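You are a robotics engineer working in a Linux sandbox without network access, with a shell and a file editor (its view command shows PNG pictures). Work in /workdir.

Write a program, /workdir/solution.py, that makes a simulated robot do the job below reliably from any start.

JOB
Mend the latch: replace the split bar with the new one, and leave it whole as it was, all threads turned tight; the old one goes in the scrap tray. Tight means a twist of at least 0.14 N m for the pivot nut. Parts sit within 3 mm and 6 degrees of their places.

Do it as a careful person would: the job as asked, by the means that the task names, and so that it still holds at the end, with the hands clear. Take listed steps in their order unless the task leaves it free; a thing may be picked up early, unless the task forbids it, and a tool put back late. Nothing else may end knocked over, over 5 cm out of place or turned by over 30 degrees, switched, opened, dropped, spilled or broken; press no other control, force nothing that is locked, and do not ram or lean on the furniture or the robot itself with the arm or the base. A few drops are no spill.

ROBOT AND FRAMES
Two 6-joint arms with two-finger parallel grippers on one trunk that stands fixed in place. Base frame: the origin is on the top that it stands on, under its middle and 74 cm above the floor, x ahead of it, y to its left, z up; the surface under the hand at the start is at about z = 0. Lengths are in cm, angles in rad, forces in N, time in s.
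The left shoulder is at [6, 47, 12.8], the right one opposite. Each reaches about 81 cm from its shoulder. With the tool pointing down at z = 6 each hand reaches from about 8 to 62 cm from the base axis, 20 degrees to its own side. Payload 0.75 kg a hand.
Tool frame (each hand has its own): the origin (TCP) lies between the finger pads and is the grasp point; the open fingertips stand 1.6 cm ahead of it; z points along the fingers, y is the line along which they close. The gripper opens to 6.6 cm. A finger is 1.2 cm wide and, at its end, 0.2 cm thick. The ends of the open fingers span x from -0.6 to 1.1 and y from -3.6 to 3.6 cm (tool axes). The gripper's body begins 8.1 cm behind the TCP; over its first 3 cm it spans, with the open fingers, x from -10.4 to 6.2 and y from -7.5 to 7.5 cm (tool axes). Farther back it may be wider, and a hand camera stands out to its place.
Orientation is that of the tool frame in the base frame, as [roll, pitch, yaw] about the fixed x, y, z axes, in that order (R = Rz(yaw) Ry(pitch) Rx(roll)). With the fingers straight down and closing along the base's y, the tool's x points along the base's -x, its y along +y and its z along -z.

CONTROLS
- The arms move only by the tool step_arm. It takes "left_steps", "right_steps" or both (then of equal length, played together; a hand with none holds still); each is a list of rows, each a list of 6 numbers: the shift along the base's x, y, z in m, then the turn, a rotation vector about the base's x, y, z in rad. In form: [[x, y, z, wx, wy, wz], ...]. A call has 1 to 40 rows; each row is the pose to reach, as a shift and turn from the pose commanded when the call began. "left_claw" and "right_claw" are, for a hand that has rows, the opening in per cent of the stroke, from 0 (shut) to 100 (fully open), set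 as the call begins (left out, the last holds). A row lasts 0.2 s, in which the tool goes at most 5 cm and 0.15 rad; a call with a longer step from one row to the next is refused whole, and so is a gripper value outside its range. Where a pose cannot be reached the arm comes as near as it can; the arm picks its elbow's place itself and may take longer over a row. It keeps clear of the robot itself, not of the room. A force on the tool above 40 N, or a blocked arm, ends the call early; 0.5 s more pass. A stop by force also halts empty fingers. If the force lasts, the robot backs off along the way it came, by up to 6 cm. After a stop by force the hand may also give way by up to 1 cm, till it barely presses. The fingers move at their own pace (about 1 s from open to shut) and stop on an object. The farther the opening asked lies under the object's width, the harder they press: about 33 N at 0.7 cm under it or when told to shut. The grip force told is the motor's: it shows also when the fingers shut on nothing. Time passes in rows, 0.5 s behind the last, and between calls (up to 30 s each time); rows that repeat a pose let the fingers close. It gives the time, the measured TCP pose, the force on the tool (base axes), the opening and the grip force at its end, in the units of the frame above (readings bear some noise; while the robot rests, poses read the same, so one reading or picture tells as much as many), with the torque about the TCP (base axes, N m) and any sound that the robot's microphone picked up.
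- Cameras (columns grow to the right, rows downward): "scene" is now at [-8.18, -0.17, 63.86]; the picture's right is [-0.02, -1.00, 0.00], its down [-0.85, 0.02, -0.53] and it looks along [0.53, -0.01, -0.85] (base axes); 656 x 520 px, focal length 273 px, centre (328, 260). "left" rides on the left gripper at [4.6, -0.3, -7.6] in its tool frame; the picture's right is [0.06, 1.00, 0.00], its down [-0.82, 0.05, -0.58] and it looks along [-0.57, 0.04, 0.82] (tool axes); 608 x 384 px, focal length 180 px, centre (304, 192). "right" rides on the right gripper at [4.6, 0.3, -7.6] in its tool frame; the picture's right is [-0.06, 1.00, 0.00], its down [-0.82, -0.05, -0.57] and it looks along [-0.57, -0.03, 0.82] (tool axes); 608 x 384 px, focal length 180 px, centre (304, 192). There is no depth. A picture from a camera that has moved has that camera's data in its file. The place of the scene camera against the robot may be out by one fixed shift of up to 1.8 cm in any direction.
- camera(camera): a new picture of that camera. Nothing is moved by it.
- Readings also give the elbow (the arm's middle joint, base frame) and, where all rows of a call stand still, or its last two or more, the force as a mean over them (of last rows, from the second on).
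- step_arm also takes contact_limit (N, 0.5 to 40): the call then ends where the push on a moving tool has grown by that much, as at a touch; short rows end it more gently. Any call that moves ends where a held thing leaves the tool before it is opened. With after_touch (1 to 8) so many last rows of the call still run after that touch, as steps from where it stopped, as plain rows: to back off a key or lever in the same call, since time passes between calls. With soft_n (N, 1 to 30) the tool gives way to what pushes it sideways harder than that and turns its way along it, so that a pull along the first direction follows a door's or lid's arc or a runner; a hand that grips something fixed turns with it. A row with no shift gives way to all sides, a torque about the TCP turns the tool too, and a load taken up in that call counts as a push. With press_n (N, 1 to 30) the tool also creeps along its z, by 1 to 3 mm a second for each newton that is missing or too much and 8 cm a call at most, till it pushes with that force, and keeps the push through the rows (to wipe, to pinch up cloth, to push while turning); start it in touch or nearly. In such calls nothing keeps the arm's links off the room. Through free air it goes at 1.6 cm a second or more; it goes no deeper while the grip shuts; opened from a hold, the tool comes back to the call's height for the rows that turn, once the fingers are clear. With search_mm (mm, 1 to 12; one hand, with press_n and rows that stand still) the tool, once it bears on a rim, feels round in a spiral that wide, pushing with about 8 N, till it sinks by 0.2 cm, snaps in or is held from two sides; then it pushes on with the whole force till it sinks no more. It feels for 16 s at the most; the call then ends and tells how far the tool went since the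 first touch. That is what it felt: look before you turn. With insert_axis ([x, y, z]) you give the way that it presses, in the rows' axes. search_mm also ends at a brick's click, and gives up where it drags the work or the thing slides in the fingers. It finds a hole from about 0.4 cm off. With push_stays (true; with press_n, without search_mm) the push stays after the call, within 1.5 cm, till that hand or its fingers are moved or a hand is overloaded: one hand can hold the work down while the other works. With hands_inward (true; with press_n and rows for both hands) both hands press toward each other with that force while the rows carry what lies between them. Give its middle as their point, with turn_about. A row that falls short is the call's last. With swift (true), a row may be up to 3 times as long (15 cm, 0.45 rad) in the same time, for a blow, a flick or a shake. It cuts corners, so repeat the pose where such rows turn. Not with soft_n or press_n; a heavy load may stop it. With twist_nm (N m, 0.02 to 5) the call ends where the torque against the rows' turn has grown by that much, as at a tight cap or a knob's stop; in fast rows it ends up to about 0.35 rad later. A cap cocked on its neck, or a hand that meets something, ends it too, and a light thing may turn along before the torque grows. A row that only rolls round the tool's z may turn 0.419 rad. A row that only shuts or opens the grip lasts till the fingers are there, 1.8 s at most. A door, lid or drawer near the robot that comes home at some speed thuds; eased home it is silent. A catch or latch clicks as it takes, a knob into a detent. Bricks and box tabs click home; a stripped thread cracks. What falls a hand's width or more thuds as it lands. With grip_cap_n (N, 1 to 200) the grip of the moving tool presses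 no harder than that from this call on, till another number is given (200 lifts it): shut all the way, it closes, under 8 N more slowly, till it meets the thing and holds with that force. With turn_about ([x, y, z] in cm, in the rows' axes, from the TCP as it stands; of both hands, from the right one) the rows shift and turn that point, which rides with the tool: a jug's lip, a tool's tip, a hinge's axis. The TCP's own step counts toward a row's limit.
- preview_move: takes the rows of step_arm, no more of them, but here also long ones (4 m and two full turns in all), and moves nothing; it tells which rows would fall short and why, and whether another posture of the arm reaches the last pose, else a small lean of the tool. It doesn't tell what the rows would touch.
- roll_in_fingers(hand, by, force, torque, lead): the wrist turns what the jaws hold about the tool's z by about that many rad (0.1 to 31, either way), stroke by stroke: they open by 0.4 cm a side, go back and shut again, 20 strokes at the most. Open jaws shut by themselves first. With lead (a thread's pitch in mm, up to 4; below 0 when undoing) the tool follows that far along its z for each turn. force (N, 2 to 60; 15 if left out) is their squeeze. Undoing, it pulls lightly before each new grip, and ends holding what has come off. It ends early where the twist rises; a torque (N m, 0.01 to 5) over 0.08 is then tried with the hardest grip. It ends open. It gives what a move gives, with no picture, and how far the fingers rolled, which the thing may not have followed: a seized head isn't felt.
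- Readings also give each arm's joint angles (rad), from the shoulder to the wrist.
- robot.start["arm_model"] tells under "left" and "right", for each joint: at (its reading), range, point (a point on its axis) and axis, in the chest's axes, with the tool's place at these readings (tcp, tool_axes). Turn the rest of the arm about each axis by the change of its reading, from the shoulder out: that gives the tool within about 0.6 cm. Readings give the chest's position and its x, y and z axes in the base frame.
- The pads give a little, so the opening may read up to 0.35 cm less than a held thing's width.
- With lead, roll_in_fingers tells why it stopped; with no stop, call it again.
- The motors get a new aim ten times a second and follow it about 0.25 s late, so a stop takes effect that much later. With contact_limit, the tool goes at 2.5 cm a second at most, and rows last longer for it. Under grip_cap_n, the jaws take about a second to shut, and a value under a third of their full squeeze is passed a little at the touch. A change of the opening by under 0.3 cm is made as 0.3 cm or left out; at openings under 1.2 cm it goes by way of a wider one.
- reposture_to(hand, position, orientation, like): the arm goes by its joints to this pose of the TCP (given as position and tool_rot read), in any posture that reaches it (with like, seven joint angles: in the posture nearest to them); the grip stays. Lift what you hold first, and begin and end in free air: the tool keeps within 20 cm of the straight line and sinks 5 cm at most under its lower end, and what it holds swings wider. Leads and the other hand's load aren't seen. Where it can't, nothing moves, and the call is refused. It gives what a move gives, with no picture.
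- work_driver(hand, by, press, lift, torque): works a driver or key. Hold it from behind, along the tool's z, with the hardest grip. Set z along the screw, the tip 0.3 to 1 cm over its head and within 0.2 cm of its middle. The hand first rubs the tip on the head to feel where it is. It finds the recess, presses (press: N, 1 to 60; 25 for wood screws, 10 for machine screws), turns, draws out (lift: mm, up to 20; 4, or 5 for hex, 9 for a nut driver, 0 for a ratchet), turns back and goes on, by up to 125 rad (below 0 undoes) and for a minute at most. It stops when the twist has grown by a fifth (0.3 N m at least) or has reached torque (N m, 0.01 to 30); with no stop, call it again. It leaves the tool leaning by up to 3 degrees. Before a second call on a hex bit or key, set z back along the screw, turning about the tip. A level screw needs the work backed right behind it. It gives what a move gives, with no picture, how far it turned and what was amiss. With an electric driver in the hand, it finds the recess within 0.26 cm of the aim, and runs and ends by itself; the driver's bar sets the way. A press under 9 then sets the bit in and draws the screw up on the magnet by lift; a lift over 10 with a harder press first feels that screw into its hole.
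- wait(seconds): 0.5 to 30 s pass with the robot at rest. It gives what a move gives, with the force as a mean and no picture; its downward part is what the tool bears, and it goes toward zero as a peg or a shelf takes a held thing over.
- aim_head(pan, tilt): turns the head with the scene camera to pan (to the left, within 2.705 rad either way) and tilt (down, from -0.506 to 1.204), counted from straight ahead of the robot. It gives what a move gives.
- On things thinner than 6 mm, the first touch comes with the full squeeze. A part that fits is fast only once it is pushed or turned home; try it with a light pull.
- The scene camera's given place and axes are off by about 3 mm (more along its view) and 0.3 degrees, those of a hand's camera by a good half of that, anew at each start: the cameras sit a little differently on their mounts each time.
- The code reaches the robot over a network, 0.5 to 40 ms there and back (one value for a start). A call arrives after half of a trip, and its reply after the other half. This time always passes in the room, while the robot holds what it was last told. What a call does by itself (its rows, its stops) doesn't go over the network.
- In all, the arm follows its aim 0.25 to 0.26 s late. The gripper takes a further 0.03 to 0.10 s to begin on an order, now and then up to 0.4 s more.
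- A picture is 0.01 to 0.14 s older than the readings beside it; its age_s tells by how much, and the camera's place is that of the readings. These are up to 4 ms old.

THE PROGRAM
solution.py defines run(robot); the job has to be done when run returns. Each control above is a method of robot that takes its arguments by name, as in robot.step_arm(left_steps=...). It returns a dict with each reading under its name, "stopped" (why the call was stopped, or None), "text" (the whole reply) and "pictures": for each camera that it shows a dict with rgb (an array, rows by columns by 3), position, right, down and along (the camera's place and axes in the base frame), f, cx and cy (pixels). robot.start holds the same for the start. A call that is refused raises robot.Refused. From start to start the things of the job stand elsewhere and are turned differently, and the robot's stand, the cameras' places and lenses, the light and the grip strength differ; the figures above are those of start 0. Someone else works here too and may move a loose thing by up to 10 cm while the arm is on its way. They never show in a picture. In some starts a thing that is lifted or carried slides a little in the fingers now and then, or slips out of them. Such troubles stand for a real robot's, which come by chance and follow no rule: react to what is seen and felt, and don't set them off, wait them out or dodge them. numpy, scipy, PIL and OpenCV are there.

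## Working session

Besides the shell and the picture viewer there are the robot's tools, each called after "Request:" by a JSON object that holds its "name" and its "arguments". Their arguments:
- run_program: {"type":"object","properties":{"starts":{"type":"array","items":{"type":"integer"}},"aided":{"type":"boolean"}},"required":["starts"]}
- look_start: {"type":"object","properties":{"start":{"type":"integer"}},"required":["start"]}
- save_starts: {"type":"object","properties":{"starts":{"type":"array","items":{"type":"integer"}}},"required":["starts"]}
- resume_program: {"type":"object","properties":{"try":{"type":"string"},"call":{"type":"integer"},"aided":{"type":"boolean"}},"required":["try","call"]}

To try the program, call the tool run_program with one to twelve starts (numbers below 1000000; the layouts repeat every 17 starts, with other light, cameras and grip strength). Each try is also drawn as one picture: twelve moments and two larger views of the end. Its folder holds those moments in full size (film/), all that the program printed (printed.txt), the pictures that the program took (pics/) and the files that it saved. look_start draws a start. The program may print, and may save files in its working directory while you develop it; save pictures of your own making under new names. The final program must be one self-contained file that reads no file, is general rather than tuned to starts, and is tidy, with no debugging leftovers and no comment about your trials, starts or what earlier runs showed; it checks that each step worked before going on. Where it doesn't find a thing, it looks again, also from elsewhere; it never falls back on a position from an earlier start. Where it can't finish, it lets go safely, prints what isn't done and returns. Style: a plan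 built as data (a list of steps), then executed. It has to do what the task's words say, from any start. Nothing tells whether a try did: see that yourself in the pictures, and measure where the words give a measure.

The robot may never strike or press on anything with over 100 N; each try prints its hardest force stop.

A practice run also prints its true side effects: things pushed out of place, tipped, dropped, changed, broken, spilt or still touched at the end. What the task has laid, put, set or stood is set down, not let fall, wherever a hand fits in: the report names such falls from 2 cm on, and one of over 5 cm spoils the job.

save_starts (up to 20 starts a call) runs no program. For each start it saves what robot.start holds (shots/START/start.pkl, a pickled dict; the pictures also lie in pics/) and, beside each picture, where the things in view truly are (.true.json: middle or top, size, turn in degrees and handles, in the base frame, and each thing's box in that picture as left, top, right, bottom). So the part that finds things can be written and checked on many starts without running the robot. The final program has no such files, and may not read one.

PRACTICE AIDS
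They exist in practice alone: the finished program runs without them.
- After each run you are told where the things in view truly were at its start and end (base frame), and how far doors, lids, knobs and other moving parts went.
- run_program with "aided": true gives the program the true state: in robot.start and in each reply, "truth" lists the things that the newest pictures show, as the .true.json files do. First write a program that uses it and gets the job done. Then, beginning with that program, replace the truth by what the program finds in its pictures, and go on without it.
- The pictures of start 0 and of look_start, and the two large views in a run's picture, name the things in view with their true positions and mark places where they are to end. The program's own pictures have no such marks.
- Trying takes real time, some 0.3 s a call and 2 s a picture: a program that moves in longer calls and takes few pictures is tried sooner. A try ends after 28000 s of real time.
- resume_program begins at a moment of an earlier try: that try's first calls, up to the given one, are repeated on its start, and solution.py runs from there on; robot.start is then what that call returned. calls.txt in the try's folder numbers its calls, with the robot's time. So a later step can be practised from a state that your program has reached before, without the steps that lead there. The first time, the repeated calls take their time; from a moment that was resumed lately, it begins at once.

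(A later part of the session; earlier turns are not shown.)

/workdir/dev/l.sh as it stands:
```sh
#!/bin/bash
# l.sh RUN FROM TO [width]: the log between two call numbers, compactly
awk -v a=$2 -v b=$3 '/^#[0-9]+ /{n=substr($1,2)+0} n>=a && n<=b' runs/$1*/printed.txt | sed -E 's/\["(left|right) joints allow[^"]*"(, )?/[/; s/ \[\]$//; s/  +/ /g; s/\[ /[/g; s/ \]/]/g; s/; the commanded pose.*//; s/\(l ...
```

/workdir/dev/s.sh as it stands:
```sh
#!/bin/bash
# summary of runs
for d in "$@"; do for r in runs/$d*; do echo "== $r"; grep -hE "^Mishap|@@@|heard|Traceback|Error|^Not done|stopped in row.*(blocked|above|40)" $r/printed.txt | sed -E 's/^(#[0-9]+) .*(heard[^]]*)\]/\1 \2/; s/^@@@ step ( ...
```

```bash
cd /workdir && dev/s.sh 022; dev/l.sh 022_start3 150 310 230
```

```text
== runs/022_start2
[0 OK #8 22s] Mishap: the fingers did not get hold of the nut [1 OK #80 117s] #88 heard: pop' [2 OK #96 137s] [3 OK #134 207s] [4 OK #176 266s] Mishap: the staple has moved #212 heard: snap' [5 OK #215 325s] [6 OK #228 341s] [7 OK #252 395s] [8 OK #293 543s] Mishap: the left hand did not get back [9 OK #305 565s] 
== runs/022_start3
[0 OK #8 17s] [1 OK #70 107s] #77 heard: pop' [2 OK #86 131s] [3 OK #111 162s] [4 OK #150 215s] #176 heard: snap' [5 OK #179 253s] [6 OK #192 267s] [7 OK #219 310s] [8 OK #270 441s] [9 OK #290 478s] 
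#150 camera right new bar[38.1, -13.9, 4.2] y-88.0 t0 staple[32.2, -19.0, 3.6] y0.0 t0 nut[33.4, 0.3, 3.5] y136.0 t0 split bar[36.7, -41.8, 2.4] y0.0 t0
 fit66 board sup 0.98 ext 198 at [38.34 -1.62 -0.] yaw -0.1 tilt 0.0 change [0. 0.03 -0.] [-0.01 0.02 0.12]
 fit67 new bar sup 0.93 ext 100 at [38.65 -13.59 2.23] yaw 1.7 tilt 0.7 change [-0.02 -0.03 0.05] [0.07 0.02 0.1]
@@@ step 4 set the new bar on the stud OK calls 150 real 215 s
=== state 150 after step 4
#151 r t238 27x[-5.42 -14.75 2.34 -0. -0.1 2.89] {'right_claw': 59.09090909090909} p [32.64, -17.78, 12.31] r [3.107, -0.016, -1.873] F [4.0, 5.5, 0.2] T [0.02, 0.04, -0.08] w 3.92 
#152 r t240 4x[-0.54 -1.24 -1.05 0.02 -0.03 0.23] {'right_claw': 59.09090909090909} p [32.12, -19.05, 11.33] r [3.124, 0.016, -1.642] F [4.6, 5.4, -0.1] T [-0.03, 0.07, -0.08] w 3.92 
#153 camera right new bar[38.1, -13.9, 4.2] y-88.0 t0 staple[32.2, -19.0, 3.6] y0.0 t0 nut[33.4, 0.3, 3.5] y136.0 t0 split bar[36.7, -41.8, 2.4] y0.0 t0
 fit68 board sup 0.87 ext 188 at [38.24 -1.73 -0.02] yaw -0.4 tilt 0.2 change [-0.19 -0.08 -0.06] [0.11 -0.13 -0.21]
 fit69 staple sup 0.98 ext 104 at [32.7 -18.72 2.32] yaw 90.1 tilt 0.2 change [-0. -0.01 0.05] [-0. -0.1 0.]
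#154 r t242 3x[-0.55 -0.04 -3.3 -0.02 0.01 -0.] p [31.82, -19.34, 8.81] r [3.135, 0.019, -1.642] F [1.1, -0.2, 1.6] T [-0.04, 0.09, 0.05] w 3.92 
#155 camera right new bar[38.1, -13.9, 4.2] y-88.0 t0 staple[32.2, -19.0, 3.6] y0.0 t0 nut[33.4, 0.3, 3.5] y136.0 t0 split bar[36.7, -41.8, 2.4] y0.0 t0
 fit70 board sup 0.82 ext 194 at [38.42 -1.67 0.03] yaw -0.3 tilt 0.1 change [0.03 -0.02 0.] [0.06 -0.08 -0.11]
 fit71 board sup 0.82 ext 194 at [38.42 -1.67 0.03] yaw -0.3 tilt 0.1 change [0.03 -0.02 0.] [0.07 -0.08 -0.11]
 fit72 staple sup 0.95 ext 101 at [32.72 -18.71 2.33] yaw 90.1 tilt 0.2 change [0.02 -0.01 0.01] [-0.01 0.09 0.01]
#156 r t245 3x[-0.21 -0.09 -3.85 -0.01 0.01 -0.] {'contact_limit': 20} p [31.6, -19.53, 4.93] r [3.122, 0.005, -1.644] F [0.9, 0.3, 2.6] T [-0.04, 0.06, 0.05] w 3.92 
#157 r t246 2x[0.63 0.16 0.34 0.01 -0.01 -0.] p [31.65, -19.37, 4.98] r [3.119, 0.005, -1.642] F [-5.3, -3.1, 0.0] T [0.04, -0.09, -0.08] w 3.92 
#158 r t246 2x[0.36 0.22 0.29 0.01 -0.01 -0.01] p [32.04, -19.21, 5.2] r [3.122, 0.016, -1.649] F [-3.4, -3.7, 0.1] T [0.02, -0.03, -0.08] w 3.92 
#159 r t248 1x[0. 0. 0. 0. 0. 0.] {'right_claw': 0.0} p [32.1, -19.15, 5.23] r [3.126, 0.019, -1.649] F [-2.7, -2.3, 1.3] T [0.0, 0.04, -0.08] w 2.29 
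#160 r t250 7x[0.01 0.01 3.94 0.01 -0.01 -0.] p [32.09, -19.26, 8.32] r [3.123, 0.01, -1.644] F [-0.3, 0.9, -3.3] T [-0.01, -0.06, 0.11] w 2.29 
#161 camera right new bar[38.1, -13.9, 4.2] y-88.0 t0 staple[32.2, -19.2, 6.6] y0.0 t0 nut[33.4, 0.3, 3.5] y136.0 t0 split bar[36.7, -41.8, 2.4] y0.0 t0
 fit73 board sup 0.80 ext 154 at [38.32 -1.66 0.02] yaw -0.1 tilt 0.0 change [-0.01 -0.01 0.02] [-0.01 -0.04 0.08]
 fit74 board sup 0.80 ext 154 at [38.32 -1.66 0.02] yaw -0.1 tilt 0.0 change [-0.01 -0.01 0.02] [-0. -0.04 0.08]
 fit75 staple sup 0.91 ext 89 at [32.75 -18.79 5.31] yaw 90.3 tilt 0.5 change [-0.03 0.16 0.08] [-0.05 -0.21 -0.26]
#162 r t254 15x[6.04 0.72 -0.57 -0.01 0.05 -1.58] p [38.02, -18.27, 8.51] r [3.142, -0.014, 3.059] F [-5.1, -4.3, -1.2] T [-0.08, 0.05, 0.12] w 2.29 
#163 camera right new bar[38.1, -13.9, 4.2] y-88.0 t0 staple[38.2, -18.3, 6.8] y-90.0 t1 nut[33.4, 0.3, 3.5] y136.0 t0 split bar[36.7, -41.8, 2.4] y0.0 t0
 fit76 board sup 0.89 ext 205 at [38.47 -1.48 0.02] yaw -0.5 tilt 0.0 change [0.06 0.17 0.03] [-0.02 0.01 -0.25]
 fit77 staple sup 0.79 ext 100 at [38.86 -17.86 5.81] yaw 0.2 tilt 2.9 change [0.03 0.04 -0.35] [-0.03 -2.95 -0.04]
 fit78 staple sup 0.79 ext 79 at [38.83 -17.86 5.81] yaw 0.6 tilt 5.0 change [0.18 0.04 -0.34] [0.12 -5.02 -0.38]
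#164 r t256 2x[0.28 0.26 -1.27 0.01 0.05 0.] p [38.4, -18.12, 7.2] r [3.135, -0.061, 3.047] F [-5.5, -4.0, -0.7] T [0.02, -0.06, -0.07] w 2.29 
#165 camera right new bar[38.1, -13.9, 4.2] y-88.0 t0 staple[38.5, -18.1, 5.5] y-91.0 t3 nut[33.4, 0.3, 3.5] y136.0 t0 split bar[36.7, -41.8, 2.4] y0.0 t0
 fit79 board sup 0.91 ext 196 at [38.34 -1.64 0.] yaw -0.2 tilt 0.2 change [0. 0.03 0.05] [-0.16 0.03 0.02]
 fit80 staple sup 0.75 ext 92 at [39.11 -17.7 4.42] yaw -0.4 tilt 0.5 change [0. -0.01 0.08] [0. -0.31 -0.13]
 fit81 staple sup 0.81 ext 100 at [39.11 -17.75 3.97] yaw -0.8 tilt 0.5 change [-0.02 -0.06 0.53] [0.04 -0.23 0.22]
#166 r t259 9x[-0.36 -0.21 -1.09 -0.01 0.02 0.] p [38.31, -17.98, 6.56] r [3.136, -0.071, 3.052] F [0.2, 0.9, 2.6] T [-0.01, -0.07, -0.04] w 2.29 
#167 r t261 9x[-0.09 -0.11 0.13 0. -0. -0.] p [38.21, -18.16, 6.7] r [3.135, -0.073, 3.051] F [-3.3, -1.5, 2.6] T [0.06, -0.18, 0.06] w 2.29 
#168 r t262 2x[0. 0. -0.25 0. 0. 0.] p [38.23, -18.13, 6.62] r [3.133, -0.073, 3.051] F [-3.6, -2.6, 4.3] T [-0.02, -0.13, 0.0] w 2.29 
#169 r t263 2x[0. 0. -0.25 0. 0. 0.] p [38.31, -18.02, 6.36] r [3.131, -0.073, 3.051] F [-0.1, 0.5, 2.2] T [-0.02, 0.01, 0.13] w 2.29 
#170 r t264 2x[0. 0. -0.25 0. 0. 0.] p [38.31, -18.0, 6.02] r [3.133, -0.073, 3.051] F [1.4, 0.5, 2.4] T [-0.11, 0.1, 0.0] w 2.29 
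#171 r t265 2x[0. 0. -0.25 0. 0. 0.] p [38.31, -18.04, 5.74] r [3.133, -0.073, 3.049] F [0.3, 0.0, 2.9] T [-0.05, -0.04, 0.04] w 2.29 
#172 r t266 2x[0. 0. -0.25 0. 0. 0.] p [38.32, -18.0, 5.49] r [3.135, -0.075, 3.049] F [0.7, 1.9, 2.7] T [0.06, 0.01, 0.06] w 2.29 
#173 r t266 2x[0. 0. -0.25 0. 0. 0.] p [38.27, -18.02, 5.3] r [3.133, -0.075, 3.049] F [1.5, 2.2, 8.8] T [-0.11, -0.02, -0.08] w 2.29 
#174 r t267 2x[0. 0. -0.25 0. 0. 0.] p [38.28, -18.02, 5.28] r [3.13, -0.074, 3.051] F [2.3, 2.0, 10.2] T [-0.18, 0.08, -0.06] w 2.29 
#175 camera right new bar[38.1, -13.9, 4.2] y-88.0 t0 staple[38.3, -18.0, 3.7] y-91.0 t1 nut[33.4, 0.3, 3.5] y136.0 t0 split bar[36.7, -41.8, 2.4] y0.0 t0
 fit82 board sup 0.84 ext 175 at [38.38 -1.67 -0.05] yaw -0.3 tilt 0.1 change [0.01 -0.01 -0.01] [-0.11 -0.07 -0.05]
 fit83 board sup 0.84 ext 175 at [38.38 -1.67 -0.05] yaw -0.3 tilt 0.1 change [0.01 -0.01 -0.01] [-0.11 -0.08 -0.06]
 fit84 staple sup 0.87 ext 106 at [38.9 -17.62 2.34] yaw -0.6 tilt 0.6 change [0.01 -0.03 0.17] [-0.01 0.34 0.34]
#176 r t272 15x[0. 0. 0. 0. 0. 0.] {'press_n': 24, 'insert_axis': [0, 0, -1]} p [38.28, -18.03, 5.26] r [3.119, -0.061, 3.052] F [-5.5, -2.3, 25.9] T [-0.71, 0.24, -0.02] w 2.29 ['heard: snap']
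#177 r t273 1x[0. 0. 0. 0. 0. 0.] {'right_claw': 59.09090909090909} p [38.27, -17.34, 5.31] r [3.099, -0.052, 3.06] F [-3.0, 1.0, 19.9] T [-0.37, 0.03, -0.04] w 3.83 
#178 r t274 4x[-0.09 -0.15 5.01 -0. 0. -0.01] p [37.77, -18.59, 7.28] r [-3.119, -0.101, 3.044] F [1.1, 1.3, -3.5] T [0.12, -0.02, 0.07] w 3.89 
#179 camera right new bar[38.0, -14.0, 4.2] y-88.0 t0 staple[38.3, -18.0, 3.6] y-90.0 t0 nut[33.4, 0.3, 3.5] y136.0 t0 split bar[36.7, -41.8, 2.4] y0.0 t0
 fit85 board sup 0.92 ext 222 at [38.31 -1.65 -0.01] yaw -0.1 tilt 0.1 change [-0.02 0. 0.] [-0.05 -0.12 0.09]
 fit86 staple sup 0.90 ext 110 at [38.87 -17.62 2.2] yaw -0.5 tilt 0.1 change [-0.03 0.03 0.] [0. -0.07 -0.31]
@@@ step 5 press the staple back on OK calls 179 real 253 s
=== state 179 after step 5
#180 r t279 18x[-0.22 9.44 1.19 -0.07 -0.03 -1.53] {'right_claw': 65.15151515151516} p [38.2, -9.16, 9.69] r [-3.121, 0.005, 1.511] F [1.0, -0.7, 1.8] T [-0.06, 0.04, 0.11] w 4.29 
#181 camera right new bar[38.0, -14.0, 4.2] y-88.0 t0 staple[38.3, -18.0, 3.6] y-90.0 t0 nut[33.4, 0.3, 3.5] y136.0 t0 split bar[36.7, -41.8, 2.4] y0.0 t0
 fit87 board sup 0.96 ext 175 at [38.36 -1.67 -0.02] yaw 0.1 tilt 0.5 change [0.13 -0.03 -0.04] [0.09 0.45 0.35]
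#182 r t280 2x[0.16 -0.17 -2.72 0.01 0.01 0.01] p [38.03, -8.96, 6.97] r [-3.105, -0.002, 1.522] F [0.0, 0.1, 1.8] T [-0.14, 0.02, -0.02] w 4.29 
#183 camera right new bar[38.0, -14.0, 4.2] y-88.0 t0 staple[38.3, -18.0, 3.6] y-90.0 t0 nut[33.4, 0.3, 3.5] y136.0 t0 split bar[36.7, -41.8, 2.4] y0.0 t0
 fit88 board sup 0.97 ext 167 at [38.39 -1.66 0.01] yaw -0.3 tilt 0.2 change [0.05 -0. 0.01] [-0.04 0.15 -0.12]
#184 r t283 3x[-0.04 -0.09 -3.59 0. 0. 0.] {'contact_limit': 20} p [37.92, -9.09, 3.93] r [-3.107, -0.003, 1.52] F [-0.5, 0.1, 10.8] T [-0.11, -0.16, -0.05] w 4.23 
#185 r t284 1x[0. 0. 0. 0. 0. 0.] {'right_claw': 0.0} p [38.21, -9.11, 3.91] r [-3.114, -0.012, 1.529] F [-1.3, -1.8, 7.5] T [-0.02, -0.27, 0.18] w 2.73 
#186 camera right new bar[38.6, -14.0, 4.2] y-86.0 t0 staple[38.3, -18.0, 3.6] y-90.0 t0 nut[33.4, 0.3, 3.5] y136.0 t0 split bar[36.7, -41.8, 2.4] y0.0 t0
 fit89 board sup 0.95 ext 132 at [38.35 -1.62 -0.02] yaw -0.3 tilt 0.1 change [-0.01 0.03 -0.02] [0.06 -0.08 -0.04]
 fit90 new bar sup 0.95 ext 99 at [39.16 -13.53 2.25] yaw 3.8 tilt 0.5 change [-0.07 0.15 -0.05] [0.04 0.39 -1.9]
#187 r t286 5x[-0.76 0.37 1.02 0.01 -0.01 -0.07] p [37.67, -9.16, 3.91] r [-3.113, -0.014, 1.456] F [2.8, 2.2, 3.5] T [0.14, -0.29, 0.08] w 2.73 
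#188 camera right new bar[37.7, -14.0, 4.2] y-90.0 t0 staple[38.3, -18.0, 3.6] y-90.0 t0 nut[33.4, 0.3, 3.5] y136.0 t0 split bar[36.7, -41.8, 2.4] y0.0 t0
 fit91 board sup 0.96 ext 146 at [38.34 -1.67 0.01] yaw -0.4 tilt 0.0 change [-0.02 -0.02 0.02] [-0.05 -0. -0.16]
 fit92 new bar sup 0.91 ext 91 at [38.28 -13.65 2.17] yaw -0.3 tilt 0.8 change [-0.06 0. 0.04] [0.07 0.19 0.04]
#189 r t287 2x[-0.2 -0.09 0.01 0. 0. -0.02] p [37.64, -9.16, 3.9] r [-3.119, -0.018, 1.454] F [8.6, 7.6, 2.1] T [-0.03, 0.04, 0.57] w 2.73 
#190 r t288 1x[0. 0. 0. 0. 0. 0.] {'right_claw': 65.15151515151516} p [36.96, -9.09, 3.92] r [-3.103, -0.005, 1.442] F [0.0, 1.6, 3.3] T [0.0, -0.11, 0.09] w 4.29 
#191 r t290 4x[0.19 0.13 5.29 0.01 -0.01 0.] p [37.01, -9.08, 8.12] r [-3.099, 0.005, 1.44] F [0.8, 1.2, -4.2] T [0.06, -0.02, 0.05] w 4.32 
#192 camera right new bar[37.6, -14.0, 4.2] y-90.0 t0 staple[38.3, -18.0, 3.6] y-90.0 t0 nut[33.4, 0.3, 3.5] y136.0 t0 split bar[36.7, -41.8, 2.4] y0.0 t0
 fit93 board sup 0.95 ext 174 at [38.33 -1.66 -0.] yaw 0.0 tilt 0.0 change [0.01 -0.01 -0.] [-0.01 -0.03 0.24]
 fit94 new bar sup 0.94 ext 98 at [38.18 -13.62 2.21] yaw -0.2 tilt 1.1 change [-0.11 0.12 0.06] [0.06 0.04 0.18]
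@@@ step 6 close the latch OK calls 192 real 267 s
=== state 192 after step 6
#193 r t296 27x[-2.86 7.23 1.52 0.03 -0.07 2.91] {'right_claw': 68.18181818181819} p [34.61, -2.0, 10.74] r [3.117, -0.021, -1.942] F [-4.6, -6.1, -1.4] T [-0.06, -0.03, -0.06] w 4.32 
#194 r t298 9x[-1.17 2.34 -1.66 0.01 -0.01 0.82] {'right_claw': 68.18181818181819} p [33.51, 0.57, 9.2] r [3.115, 0.009, -1.126] F [1.2, 2.4, 1.7] T [-0.08, 0.04, -0.07] w 4.32 
#195 camera right new bar[37.6, -14.0, 4.2] y-90.0 t0 staple[38.3, -18.0, 3.6] y-90.0 t0 nut[33.4, 0.3, 3.5] y136.0 t0 split bar[36.7, -41.8, 2.4] y0.0 t0
 fit95 board sup 1.00 ext 102 at [38.21 -1.85 -0.01] yaw 0.0 tilt 0.4 change [-0.17 -0.16 -0.04] [-0.37 -0.17 0.23]
 fit96 nut sup 0.95 ext 31 at [34.04 0.64 2.25] yaw -150.2 tilt 0.0 change [-0. 0.03 0.02] [0.02 -0.01 0.06]
#196 r t300 2x[-0.31 -0.4 -1.43 0.01 -0.01 0.] p [33.19, 0.09, 6.49] r [3.113, -0.002, -1.115] F [6.1, 12.1, -1.3] T [0.0, 0.07, -0.06] w 4.32 
#197 r t301 2x[0.73 0.11 1.67 0.03 -0.02 -0.02] p [33.32, 0.26, 7.74] r [3.128, 0.007, -1.115] F [-0.8, 1.4, -3.9] T [0.09, -0.03, 0.04] w 4.32 
#198 camera right new bar[37.6, -14.0, 4.2] y-90.0 t0 staple[38.3, -18.0, 3.6] y-90.0 t0 nut[33.4, 0.3, 3.5] y136.0 t0 split bar[36.7, -41.8, 2.4] y0.0 t0
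 fit97 board sup 0.99 ext 96 at [38.33 -1.68 -0.] yaw -0.3 tilt 0.2 change [-0.03 -0.05 -0.01] [0.17 -0.13 -0.1]
 fit98 nut sup 0.97 ext 34 at [34.05 0.64 2.27] yaw -150.2 tilt 0.1 change [-0.01 0. 0.03] [0.02 -0. 0.]
#199 r t304 3x[-0.3 -0.46 -4.89 -0.02 0.01 -0.01] {'contact_limit': 20} p [33.3, -0.04, 4.67] r [3.142, 0.011, -1.119] F [0.2, 1.6, 2.0] T [-0.07, -0.01, 0.03] w 4.32 
#200 r t304 2x[0.03 0.25 -0.33 -0. 0.01 -0.] p [33.17, -0.09, 4.15] r [3.13, 0.01, -1.126] F [-5.2, -7.5, -0.1] T [0.08, -0.04, 0.08] w 4.32 
#201 r t305 2x[0.18 0.22 0.11 -0. -0. 0.01] p [33.4, 0.13, 4.22] r [3.131, 0.005, -1.126] F [-4.3, -9.4, 0.5] T [0.09, -0.01, 0.01] w 4.32 
#202 r t307 1x[0. 0. 0. 0. 0. 0.] {'right_claw': 0.0} p [33.43, 0.18, 4.2] r [3.124, 0.002, -1.126] F [-5.1, -9.0, -0.4] T [0.06, -0.04, -0.06] w 3.22 
#203 r t309 7x[0.07 0.12 4.33 0.02 -0.01 -0.] p [33.46, 0.23, 6.83] r [3.122, 0.0, -1.124] F [-0.1, 0.9, -3.1] T [0.06, -0.02, -0.02] w 3.22 
#204 camera right new bar[37.6, -14.0, 4.2] y-90.0 t0 staple[38.3, -18.0, 3.6] y-90.0 t0 nut[33.4, 0.4, 6.1] y143.0 t1 split bar[36.7, -41.8, 2.4] y0.0 t0
 fit99 board sup 1.00 ext 79 at [38.37 -1.64 -0.02] yaw -0.3 tilt 0.1 change [0.04 0.01 -0.02] [-0.02 0.12 -0.04]
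 fit100 nut sup 0.83 ext 27 at [34.1 0.78 4.92] yaw -150.3 tilt 0.7 change [-0.11 0.14 -0.03] [-0.06 0.02 0.01]
 fit101 nut sup 0.85 ext 27 at [34.1 0.78 4.91] yaw -150.3 tilt 1.4 change [-0.14 0.14 -0.02] [-0.06 1.03 0.01]
#205 r t311 4x[4.35 -2.7 -0.72 -0.01 0. 0.] p [37.8, -2.27, 7.24] r [3.131, 0.007, -1.122] F [-3.6, -3.4, -1.7] T [0.02, -0.01, -0.1] w 3.22 
#206 r t314 15x[-0.18 0.18 0.54 0.01 -0.02 1.61] p [37.6, -1.95, 8.3] r [-3.119, 0.031, 0.487] F [-4.7, -6.1, -0.6] T [-0.04, 0.05, -0.1] w 3.22 
#207 camera right new bar[37.6, -14.0, 4.2] y-90.0 t0 staple[38.3, -18.0, 3.6] y-90.0 t0 nut[37.5, -1.9, 7.6] y-125.0 t2 split bar[36.7, -41.8, 2.4] y0.0 t0
 fit102 board sup 1.00 ext 119 at [38.5 -1.55 0.04] yaw -0.0 tilt 0.3 change [0.17 0.06 0.04] [0.22 0.15 0.21]
 fit103 nut sup 0.79 ext 26 at [38.07 -1.63 6.37] yaw -58.2 tilt 1.5 change [-0.01 0.03 0.01] [0.02 0.05 0.01]
 fit104 nut sup 0.80 ext 26 at [38.07 -1.63 6.33] yaw -58.2 tilt 0.4 change [-0.06 0.02 0.04] [0.08 1.28 -0.]
#208 camera right new bar[37.6, -14.0, 4.2] y-90.0 t0 staple[38.3, -18.0, 3.6] y-90.0 t0 nut[37.6, -1.8, 7.6] y-125.0 t1 split bar[36.7, -41.8, 2.4] y0.0 t0
 fit105 board sup 1.00 ext 117 at [38.35 -1.67 0.] yaw -0.3 tilt 0.1 change [0.01 -0.02 0.] [-0.01 0.07 -0.05]
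 fit106 nut sup 0.80 ext 26 at [38.19 -1.48 6.35] yaw -57.9 tilt 1.1 change [-0. 0. -0.] [0.04 0.06 0.01]
 fit107 nut sup 0.81 ext 26 at [38.19 -1.48 6.33] yaw -57.9 tilt 0.6 change [-0.04 0.01 0.01] [0.15 1.26 -0.]
#209 r t317 9x[0.37 -0.45 -2.17 -0.01 -0.01 -0.01] p [38.14, -2.23, 6.58] r [-3.124, 0.016, 0.483] F [1.1, 1.4, 3.5] T [-0.08, 0.03, -0.06] w 3.22 
#210 r t320 9x[-0.26 0.35 0.5 0. -0.01 0.01] p [37.91, -1.93, 7.05] r [-3.126, 0.007, 0.485] F [0.6, 0.8, 3.1] T [-0.08, 0.01, -0.1] w 3.22 
#211 r t321 2x[0. 0. -0.25 0. 0. 0.] p [37.85, -2.04, 6.67] r [-3.127, 0.01, 0.485] F [1.2, 1.4, 1.9] T [-0.09, 0.0, -0.06] w 3.22 
#212 r t322 2x[0. 0. -0.25 0. 0. 0.] p [37.79, -1.99, 6.37] r [-3.126, 0.01, 0.485] F [1.0, 1.4, 1.1] T [0.08, 0.05, -0.04] w 3.22 
< truncated lines 116-124 >
.... 0. 0. 0.] {'press_n': 4, 'insert_axis': [0, 0, 1]} p [37.71, -1.9, 6.18] r [-3.109, 0.009, 1.29] F [-3.5, -2.5, -6.8] T [0.19, -0.1, 0.1] w 3.22 
#219 r t334 5x[0. 0. 0. 0. 0. 0.] {'press_n': 4, 'insert_axis': [0, 0, 1]} p [37.71, -1.91, 6.18] r [-3.107, 0.01, 1.29] F [-3.2, -3.5, -7.7] T [0.2, -0.12, 0.11] w 3.22 
@@@ step 7 start the pivot nut on its thread OK calls 219 real 310 s
=== state 219 after step 7
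#220 r t335 1x[0. 0. 0. 0. 0. 0.] {'right_claw': 68.18181818181819} p [37.61, -2.17, 6.21] r [-3.105, 0.023, 1.283] F [-1.8, -2.7, -1.6] T [0.09, -0.01, 0.07] w 4.52 
#221 r t339 14x[0. 0. 0. 0.17 0. 5.49] p [38.06, -2.32, 5.72] r [3.124, 0.042, 0.47] F [8.6, 11.0, -0.6] T [-0.08, -0.01, -0.09] w 4.52 
#222 r t340 2x[-0.35 0.18 1.34 0.05 -0.02 0.02] p [37.7, -2.09, 7.07] r [-3.114, 0.002, 0.496] F [6.6, 9.5, -1.0] T [-0.05, -0.01, -0.07] w 4.52 
#223 r t340 2x[0.11 -0.01 -0.81 -0.01 0. -0.01] p [37.71, -2.1, 7.08] r [-3.115, 0.0, 0.496] F [-2.3, -1.9, -0.4] T [0.07, 0.0, 0.03] w 4.52 
#224 r t341 2x[0.1 0. -0.82 -0.01 0.01 -0.01] p [37.79, -2.16, 6.61] r [-3.126, 0.014, 0.491] F [-5.2, -8.7, -1.2] T [0.04, -0.03, 0.08] w 4.52 
#225 r t342 1x[0. 0. 0. 0. 0. 0.] {'right_claw': 0.0} p [37.81, -1.99, 6.61] r [-3.124, 0.007, 0.49] F [-5.6, -6.9, -0.2] T [0.2, -0.07, 0.0] w 2.99 
#226 r t354 38x[0. 0. 0. -0.02 0.14 -5.5] {'twist_nm': 0.08} p [37.69, -1.9, 6.45] r [-3.117, -0.002, 1.283] F [5.7, 6.7, 4.9] T [-0.16, 0.26, 0.12] w 2.99 
#227 r t355 1x[0. 0. 0. 0. 0. 0.] {'right_claw': 68.18181818181819} p [37.73, -1.94, 6.44] r [-3.119, -0.002, 1.277] F [-2.2, -3.5, -0.4] T [0.09, -0.01, 0.05] w 4.49 
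#228 r t358 14x[0. 0. 0. 0.06 -0.11 5.5] p [37.95, -2.08, 5.89] r [-3.14, 0.021, 0.469] F [4.6, 5.6, -0.7] T [0.0, -0.05, -0.05] w 4.49 
#229 r t359 1x[0. 0. 0. 0. 0. 0.] {'right_claw': 0.0} p [37.85, -1.93, 5.75] r [-3.136, 0.016, 0.478] F [5.8, 8.0, -0.8] T [0.08, 0.08, -0.1] w 3.25 
#230 r t371 38x[0. 0. 0. -0.07 0. -5.49] {'twist_nm': 0.08} p [37.72, -1.84, 5.74] r [-3.101, 0.01, 1.29] F [8.1, 11.4, 0.8] T [0.09, 0.37, 0.07] w 3.22 
#231 r t372 1x[0. 0. 0. 0. 0. 0.] {'right_claw': 68.18181818181819} p [37.74, -1.98, 5.52] r [-3.105, 0.016, 1.286] F [7.0, 10.9, -0.5] T [-0.04, 0.06, 0.08] w 4.52 
#232 r t375 14x[0. 0. 0. 0.19 0.01 5.49] p [37.85, -2.14, 5.43] r [3.128, 0.035, 0.473] F [7.8, 11.7, -0.6] T [-0.1, -0.03, -0.08] w 4.52 
#233 r t376 2x[0.26 -0.28 1.41 0.05 -0.01 0.01] p [37.9, -2.17, 6.89] r [-3.119, 0.003, 0.489] F [8.3, 10.9, 0.5] T [-0.09, -0.01, -0.08] w 4.52 
#234 r t377 2x[-0.22 0.52 -0.76 -0. 0. 0.] p [38.03, -1.94, 6.89] r [-3.112, -0.007, 0.489] F [0.3, -0.9, -0.6] T [0.04, -0.04, -0.09] w 4.52 
#235 r t378 2x[-0.22 -0.16 -0.84 -0.02 0.01 0.] p [37.82, -2.14, 6.52] r [-3.126, 0.009, 0.494] F [-6.2, -9.3, -1.1] T [0.08, -0.02, 0.01] w 4.52 
#236 r t379 1x[0. 0. 0. 0. 0. 0.] {'right_claw': 0.0} p [37.69, -2.06, 6.48] r [-3.127, 0.012, 0.496] F [-4.6, -8.6, -0.9] T [0.13, -0.04, 0.04] w 2.99 
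#237 r t387 38x[0. 0. 0. -0.05 0.11 -5.5] {'twist_nm': 0.08} p [37.67, -2.01, 6.38] r [-3.112, 0.0, 1.277] F [-3.2, -4.4, -0.2] T [0.1, 0.29, 0.11] w 2.99 
#238 r t388 1x[0. 0. 0. 0. 0. 0.] {'right_claw': 68.18181818181819} p [37.71, -1.93, 6.23] r [-3.114, -0.005, 1.276] F [1.6, 1.7, 0.6] T [-0.05, -0.01, -0.04] w 4.49 
#239 r t391 14x[0. 0. 0. 0.13 -0.1 5.5] p [37.82, -2.1, 5.26] r [-3.142, 0.031, 0.473] F [5.1, 8.0, -1.3] T [0.08, -0.02, -0.07] w 4.49 
#240 r t392 2x[0.29 -0.32 1.47 0.03 -0.01 0.01] p [37.67, -2.08, 6.79] r [-3.117, 0.003, 0.499] F [7.0, 10.2, 0.2] T [-0.09, -0.02, -0.07] w 4.49 
#241 r t393 2x[0.19 0.05 -0.82 -0.01 0. -0.01] p [37.8, -2.13, 6.74] r [-3.116, 0.002, 0.496] F [-1.6, -1.3, 0.2] T [-0.08, 0.02, 0.0] w 4.49 
#242 r t394 2x[-0.35 0.28 -0.81 -0.01 0. 0.] p [37.86, -2.24, 6.36] r [-3.126, 0.003, 0.487] F [-3.9, -7.3, 0.8] T [-0.05, 0.12, 0.07] w 4.49 
#243 r t395 1x[0. 0. 0. 0. 0. 0.] {'right_claw': 0.0} p [37.76, -2.0, 6.24] r [-3.126, 0.007, 0.49] F [1.3, -0.1, 3.1] T [-0.03, 0.16, 0.07] w 3.02 
#244 r t403 38x[0. 0. 0. -0.03 0.13 -5.5] {'twist_nm': 0.08} p [37.69, -1.99, 6.15] r [-3.108, 0.0, 1.283] F [0.6, -0.4, 3.0] T [0.03, 0.34, 0.12] w 3.02 
#245 r t404 1x[0. 0. 0. 0. 0. 0.] {'right_claw': 68.18181818181819} p [37.83, -1.91, 5.81] r [-3.116, -0.007, 1.277] F [4.9, 6.0, 0.6] T [-0.07, 0.1, 0.07] w 4.52 
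#246 r t408 14x[0. 0. 0. 0.1 -0.1 5.5] p [37.76, -2.07, 5.27] r [3.14, 0.024, 0.48] F [2.8, 4.2, -0.9] T [0.02, -0.06, -0.03] w 4.52 
#247 r t409 2x[0.35 -0.35 1.35 0.03 -0.01 -0.] p [37.89, -2.16, 6.51] r [-3.118, 0.002, 0.485] F [6.5, 10.2, -0.2] T [-0.07, -0.03, -0.03] w 4.52 
#248 r t410 2x[-0.28 0.33 -0.83 -0.01 0. 0.01] p [37.86, -2.19, 6.54] r [-3.119, 0.004, 0.489] F [-4.3, -5.3, -1.3] T [0.05, -0.06, -0.08] w 4.52 
#249 r t410 2x[-0.05 0.09 -0.72 -0.01 0. -0.01] p [37.92, -2.13, 6.17] r [-3.122, 0.004, 0.489] F [-5.1, -6.7, 1.1] T [-0.03, 0.09, 0.09] w 4.52 
#250 r t412 1x[0. 0. 0. 0. 0. 0.] {'right_claw': 0.0} p [37.76, -2.01, 6.08] r [-3.123, 0.007, 0.492] F [-3.2, -7.0, 1.0] T [0.21, 0.04, 0.05] w 2.99 
#251 r t422 38x[0. 0. 0. -0.04 0.14 -5.5] {'twist_nm': 0.08} p [37.7, -1.94, 5.92] r [-3.11, 0.0, 1.28] F [2.4, 3.3, 5.4] T [-0.07, 0.32, 0.09] w 2.99 
#252 r t423 1x[0. 0. 0. 0. 0. 0.] {'right_claw': 68.18181818181819} p [37.9, -1.81, 5.86] r [-3.119, -0.011, 1.274] F [3.3, 4.7, 1.6] T [-0.04, 0.1, 0.06] w 4.49 
#253 r t426 14x[0. 0. 0. 0.08 -0.11 5.5] p [37.48, -1.67, 5.25] r [-3.136, 0.016, 0.49] F [2.5, 5.4, 0.9] T [0.01, -0.09, -0.08] w 4.47 
#254 r t427 2x[0.83 -0.48 1.68 0.03 -0.01 -0.01] p [38.47, -2.3, 6.59] r [-3.121, -0.003, 0.48] F [7.4, 11.8, 0.4] T [-0.1, 0.03, -0.05] w 4.49 
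#255 r t428 2x[-0.71 0.13 -1.57 -0.02 0.02 0.] p [38.24, -2.27, 6.28] r [-3.115, 0.004, 0.48] F [2.6, 2.4, 2.0] T [-0.1, 0.05, 0.12] w 4.49 
#256 r t429 2x[-0.46 0.13 -0.56 -0.01 0. 0.01] p [37.72, -2.09, 6.13] r [-3.122, 0.007, 0.491] F [0.2, -0.2, 3.1] T [0.1, -0.01, 0.1] w 4.49 
#257 r t430 1x[0. 0. 0. 0. 0. 0.] {'right_claw': 0.0} p [37.62, -2.11, 6.0] r [-3.124, 0.009, 0.492] F [-2.4, -2.7, 3.0] T [0.15, 0.06, 0.04] w 3.04 
#258 r t437 38x[0. 0. 0. -0.07 0.08 -5.5] {'twist_nm': 0.08} p [37.68, -2.08, 5.93] r [-3.119, -0.016, 2.016] F [2.6, 4.6, 3.4] T [-0.21, 0.04, -0.35] w 3.04 ['stopped in row 34 : the torque grew by the amount asked
#259 r t438 1x[0. 0. 0. -0. 0. -0.04] p [37.67, -2.09, 5.93] r [-3.119, -0.014, 2.004] F [-3.8, -5.6, -3.2] T [0.2, -0.06, 0.34] w 3.04 
#260 r t439 1x[0. 0. 0. -0. 0. -0.04] p [37.67, -2.09, 5.93] r [-3.119, -0.012, 1.96] F [-2.7, -5.1, -3.6] T [0.16, 0.06, 0.36] w 3.04 
#261 r t440 1x[0. 0. 0. -0. 0. -0.04] p [37.68, -2.09, 5.92] r [-3.119, -0.011, 1.927] F [5.6, 5.8, 3.6] T [-0.03, 0.08, 0.45] w 3.04 
#262 r t440 1x[0. 0. 0. -0. 0. -0.04] p [37.67, -2.08, 5.92] r [-3.119, -0.01, 1.888] F [5.8, 5.4, 3.5] T [-0.07, 0.04, 0.46] w 3.04 
#263 r t441 1x[0. 0. 0. -0. 0. -0.04] p [37.65, -2.05, 5.92] r [-3.12, -0.007, 1.85] F [-3.3, -4.3, -3.1] T [0.13, -0.01, 0.43] w 3.04 
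#264 r t442 1x[0. 0. 0. -0. 0. -0.04] p [37.63, -2.0, 5.92] r [-3.119, -0.011, 1.814] F [-1.5, -2.3, -2.1] T [-0.07, 0.12, 0.45] w 3.04 
#265 r t442 1x[0. 0. 0. -0. 0. -0.04] p [37.61, -1.95, 5.92] r [-3.121, -0.009, 1.771] F [-4.6, -5.9, -5.0] T [0.09, -0.02, 0.39] w 3.07 
#266 r t443 1x[0. 0. 0. -0. 0. -0.04] p [37.6, -1.89, 5.92] r [-3.12, -0.007, 1.728] F [0.1, -0.9, -2.7] T [-0.02, 0.19, 0.39] w 3.07 
#267 r t444 1x[0. 0. 0. -0. 0. -0.04] p [37.6, -1.85, 5.92] r [-3.121, -0.009, 1.696] F [-1.7, -3.8, -5.6] T [-0.07, 0.13, 0.48] w 3.07 
#268 r t445 1x[0. 0. 0. 0. 0. 0.] {'right_claw': 68.18181818181819} p [37.61, -1.93, 5.92] r [-3.12, -0.004, 1.677] F [1.6, 1.9, -0.2] T [0.06, 0.01, 0.08] w 4.47 
#269 r t446 4x[0.04 0.05 6.21 0.02 -0.01 -0.] p [37.58, -1.94, 10.98] r [-3.119, -0.005, 1.676] F [1.6, 2.5, -3.2] T [0.02, -0.07, 0.08] w 4.47 
#270 camera right new bar[38.1, -13.9, 4.2] y-88.0 t0 staple[38.3, -18.0, 3.6] y-90.0 t0 nut[37.7, -2.0, 4.9] y-126.0 t0 split bar[36.7, -41.8, 2.4] y0.0 t0
 fit111 board sup 0.98 ext 176 at [38.35 -1.54 0.01] yaw -0.1 tilt 0.1 change [0.01 0.11 0.01] [0.03 0.07 0.17]
 fit112 nut sup 0.82 ext 27 at [38.33 -1.61 3.68] yaw -0.2 tilt 0.0 change [-0.02 0.04 -0.] [-0.01 -0.01 0.]
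 fit113 nut sup 0.83 ext 27 at [38.33 -1.61 3.66] yaw -0.2 tilt 0.7 change [-0.02 0.04 -0.02] [-0.56 -0.37 0.06]
 fit114 nut sup 0.00 ext 0 at [7.7 -39.95 0.] yaw 60.0 tilt 0.0 change [0. 0. 0.] [0. 0. 0.]
 fit115 nut sup 0.00 ext 0 at [20.75 -44.9 0.] yaw 60.0 tilt 0.0 change [0. 0. 0.] [0. 0. 0.]
 fit116 nut sup 0.00 ext 0 at [22.84 -38.95 2.8] yaw 60.0 tilt 0.0 change [0. 0. 0.] [0. 0. 0.]
 fit117 nut sup 0.00 ext 0 at [-4. -40.85 0.] yaw 60.0 tilt 0.0 change [0. 0. 0.] [0. 0. 0.]
@@@ step 8 turn the pivot nut tight OK calls 270 real 441 s
=== state 270 after step 8
#271 r t452 22x[2.15 -9.44 8.38 0. -0.06 2.22] {'right_claw': 100.0} p [39.93, -10.82, 19.98] r [3.116, -0.037, -2.4] F [6.3, 5.7, 0.4] T [0.08, 0.01, -0.04] w 6.55 
#272 camera right new bar[38.1, -13.9, 4.2] y-88.0 t0 staple[38.3, -18.0, 3.6] y-90.0 t0 nut[37.7, -2.0, 4.9] y-126.0 t0 split bar[36.7, -41.8, 2.4] y0.0 t0
 fit118 board sup 0.97 ext 145 at [38.2 -1.67 0.] yaw -0.0 tilt 0.0 change [-0.13 -0.02 0.] [0.01 -0.04 0.19]
#273 camera right new bar[38.1, -13.9, 4.2] y-88.0 t0 staple[38.3, -18.0, 3.6] y-90.0 t0 nut[37.7, -2.0, 4.9] y-126.0 t0 split bar[36.7, -41.8, 2.4] y0.0 t0
 fit119 board sup 0.97 ext 145 at [38.35 -1.64 -0.] yaw -0.2 tilt 0.1 change [-0.04 -0. 0.] [0.02 -0.11 0.]
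 fit120 staple sup 0.84 ext 65 at [38.84 -17.65 2.24] yaw -0.7 tilt 0.1 change [-0.03 -0.03 0.04] [-0.04 -0.05 -0.2]
 fit121 staple sup 0.85 ext 67 at [38.87 -17.65 2.32] yaw -0.6 tilt 1.2 change [-0. -0.03 0.12] [-0.66 -0.94 -0.07]
 fit122 staple sup 0.39 ext 19 at [56.66 14.16 -0.14] yaw -128.7 tilt 0.2 change [0.43 0.75 -0.14] [-0.22 -0.09 -2.7]
 fit123 staple sup 0.21 ext 22 at [61.49 -32.86 0.14] yaw 90.2 tilt 0.8 change [1.69 -1.59 0.14] [0.5 0.57 0.19]
 fit124 staple sup 0.19 ext 8 at [58.78 17.56 -0.27] yaw 36.1 tilt 0.5 change [-0.85 -0.04 -0.27] [0.11 -0.45 0.09]
#274 camera right new bar[38.1, -13.9, 4.2] y-88.0 t0 staple[38.3, -18.0, 3.6] y-90.0 t0 nut[37.7, -2.0, 4.9] y-126.0 t0 split bar[36.7, -41.8, 2.4] y0.0 t0
 fit125 board sup 0.97 ext 145 at [38.34 -1.65 -0.] yaw -0.2 tilt 0.1 change [-0.03 -0. 0.] [0. -0.07 0.01]
 fit126 nut sup 0.98 ext 13 at [38.33 -1.61 3.68] yaw -0.2 tilt 0.0 change [-0. 0. -0.] [0. 0.01 -0.]
#275 camera right new bar[38.1, -13.9, 4.2] y-88.0 t0 staple[38.3, -18.0, 3.6] y-90.0 t0 nut[37.7, -2.0, 4.9] y-126.0 t0 split bar[36.7, -41.8, 2.4] y0.0 t0
 fit127 board sup 0.97 ext 145 at [38.35 -1.65 -0.01] yaw -0.2 tilt 0.1 change [-0.02 0. -0.] [0.01 -0.05 -0.]
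 fit128 new bar sup 0.83 ext 77 at [38.65 -13.61 2.24] yaw 1.6 tilt 1.2 change [0.48 0.01 0.03] [-0.02 0.11 1.8]
 fit129 new bar sup 0.93 ext 115 at [38.53 -13.76 3.16] yaw 1.5 tilt 2.2 change [0.35 -0.12 0.96] [-1.37 1.87 1.64]
 fit130 new bar sup 0.33 ext 6 at [38.24 -12.7 0.07] yaw 0.1 tilt 0.5 change [-0.06 2.5 0.07] [-0.53 0.07 0.08]
 fit131 new bar sup 0.35 ext 4 at [38.96 -14.63 0.02] yaw -179.7 tilt 0.2 change [-0.66 -0.57 0.02] [0.14 -0.18 0.32]
 fit132 new bar sup 0.39 ext 30 at [60.84 7.01 0.] yaw 162.4 tilt 1.1 change [0.21 -0.58 0.] [1.08 0.38 6.4]
 fit133 new bar sup 0.43 ext 32 at [60.84 7.1 0.04] yaw -17.5 tilt 1.0 change [-0.25 0.65 0.04] [-0.95 -0.43 6.51]
 fit134 new bar sup 0.00 ext 0 at [34.25 31.15 0.] yaw -168.0 tilt 0.0 change [0. 0. 0.] [0. 0. 0.]
 fit135 new bar sup 0.00 ext 0 at [34.25 31.15 0.] yaw 12.0 tilt 0.0 change [0. 0. 0.] [0. 0. 0.]
#276 r t463 23x[-2.39 1.98 -11.2 -0.04 0.05 -2.34] {'right_claw': 65.15151515151516} p [37.74, -9.5, 10.16] r [-3.121, -0.012, 1.541] F [1.4, 1.1, 2.5] T [-0.01, 0.12, 0.06] w 4.26 
#277 camera right new bar[38.1, -13.9, 4.2] y-88.0 t0 staple[38.3, -18.0, 3.6] y-90.0 t0 nut[37.7, -2.0, 4.9] y-126.0 t0 split bar[36.7, -41.8, 2.4] y0.0 t0
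 fit136 board sup 0.91 ext 164 at [38.57 -1.56 0.] yaw -0.6 tilt 0.0 change [0.17 0.09 0.] [0. -0.02 -0.41]
#278 r t464 3x[0.46 0.04 -2.91 0.01 0.01 -0.03] p [37.84, -9.2, 7.27] r [-3.117, -0.024, 1.529] F [0.9, -0.1, 1.6] T [-0.1, 0.0, 0.11] w 4.26 
#279 r t465 2x[-0.16 0.64 0.28 0.01 -0.01 0.01] p [37.86, -9.07, 7.17] r [-3.114, -0.023, 1.52] F [-5.4, -6.9, -1.0] T [0.05, -0.1, 0.08] w 4.26 
#280 camera right new bar[38.1, -13.9, 4.2] y-88.0 t0 staple[38.3, -18.0, 3.6] y-90.0 t0 nut[37.7, -2.0, 4.9] y-126.0 t0 split bar[36.7, -41.8, 2.4] y0.0 t0
 fit137 board sup 0.97 ext 173 at [38.4 -1.66 0.01] yaw -0.4 tilt 0.3 change [0.07 -0.01 0.02] [-0.02 0.26 -0.14]
#281 r t468 3x[0.24 -0.51 -3.74 -0. 0.01 -0.] {'contact_limit': 20} p [37.89, -9.07, 3.92] r [-3.109, -0.028, 1.519] F [0.1, 1.3, 5.7] T [-0.11, -0.11, -0.07] w 4.23 
#282 r t469 1x[0. 0. 0. 0. 0. 0.] {'right_claw': 0.0} p [38.13, -9.11, 3.91] r [-3.114, -0.033, 1.518] F [-1.7, -1.0, 3.6] T [-0.01, -0.24, -0.02] w 2.73 
#283 camera right new bar[38.5, -13.9, 4.2] y-87.0 t0 staple[38.3, -18.0, 3.6] y-90.0 t0 nut[37.7, -2.0, 4.9] y-126.0 t0 split bar[36.7, -41.8, 2.4] y0.0 t0
 fit138 board sup 0.95 ext 133 at [38.34 -1.65 -0.02] yaw -0.3 tilt 0.1 change [-0.01 -0. -0.02] [-0.03 0.09 -0.08]
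 fit139 new bar sup 0.92 ext 91 at [39.03 -13.52 2.22] yaw 3.2 tilt 0.3 change [0. 0.16 0.09] [-0. -0.9 -1.82]
#284 r t471 4x[-0.68 0.38 1.02 0.01 -0.01 -0.06] p [37.73, -9.11, 3.92] r [-3.112, -0.026, 1.464] F [6.0, 5.5, 1.3] T [-0.01, 0.03, 0.17] w 2.73 
#285 camera right new bar[37.8, -13.9, 4.2] y-90.0 t0 staple[38.3, -18.0, 3.6] y-90.0 t0 nut[37.7, -2.0, 4.9] y-126.0 t0 split bar[36.7, -41.8, 2.4] y0.0 t0
 fit140 board sup 0.96 ext 147 at [38.32 -1.67 0.02] yaw -0.2 tilt 0.1 change [-0.03 -0.02 0.02] [-0. -0.11 -0.01]
 fit141 new bar sup 0.92 ext 89 at [38.36 -13.58 2.16] yaw -0.0 tilt 0.4 change [-0.06 -0. 0.05] [-0.07 0.37 0.15]
#286 r t472 2x[-0.13 0.01 -0. -0. 0. -0.02] p [37.66, -9.11, 3.92] r [-3.117, -0.033, 1.456] F [7.2, 6.3, 1.0] T [-0.09, 0.11, 0.4] w 2.73 
#287 r t473 1x[0. 0. 0. 0. 0. 0.] {'right_claw': 65.15151515151516} p [37.14, -9.05, 3.93] r [-3.106, -0.023, 1.45] F [-0.2, 0.6, -0.5] T [-0.04, 0.04, 0.08] w 4.32 
#288 r t474 4x[0.15 0.09 5.41 0.01 -0.01 0.] p [37.18, -9.05, 8.59] r [-3.105, -0.021, 1.45] F [1.2, 0.3, -2.9] T [0.12, -0.03, 0.05] w 4.32 
#289 camera right new bar[37.7, -13.9, 4.2] y-90.0 t0 staple[38.3, -18.0, 3.6] y-90.0 t0 nut[37.7, -2.0, 4.9] y-126.0 t0 split bar[36.7, -41.8, 2.4] y0.0 t0
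 fit142 board sup 0.96 ext 176 at [38.34 -1.64 -0.01] yaw -0.1 tilt 0.0 change [0.01 0.01 -0.01] [-0. 0.01 0.15]
 fit143 new bar sup 0.93 ext 92 at [38.24 -13.55 2.2] yaw -0.5 tilt 0.7 change [-0.07 0.1 0.07] [0.04 0.01 0.05]
#290 r t479 19x[-13.83 -27.89 15.45 -0.02 -0.06 1.62] p [23.79, -36.32, 25.79] r [3.121, -0.023, 3.063] F [2.9, 3.1, 2.0] T [0.1, -0.04, -0.07] w 4.32 
@@@ step 9 look the work over and take the hands clear OK calls 290 real 478 s
=== state 290 after step 9
```

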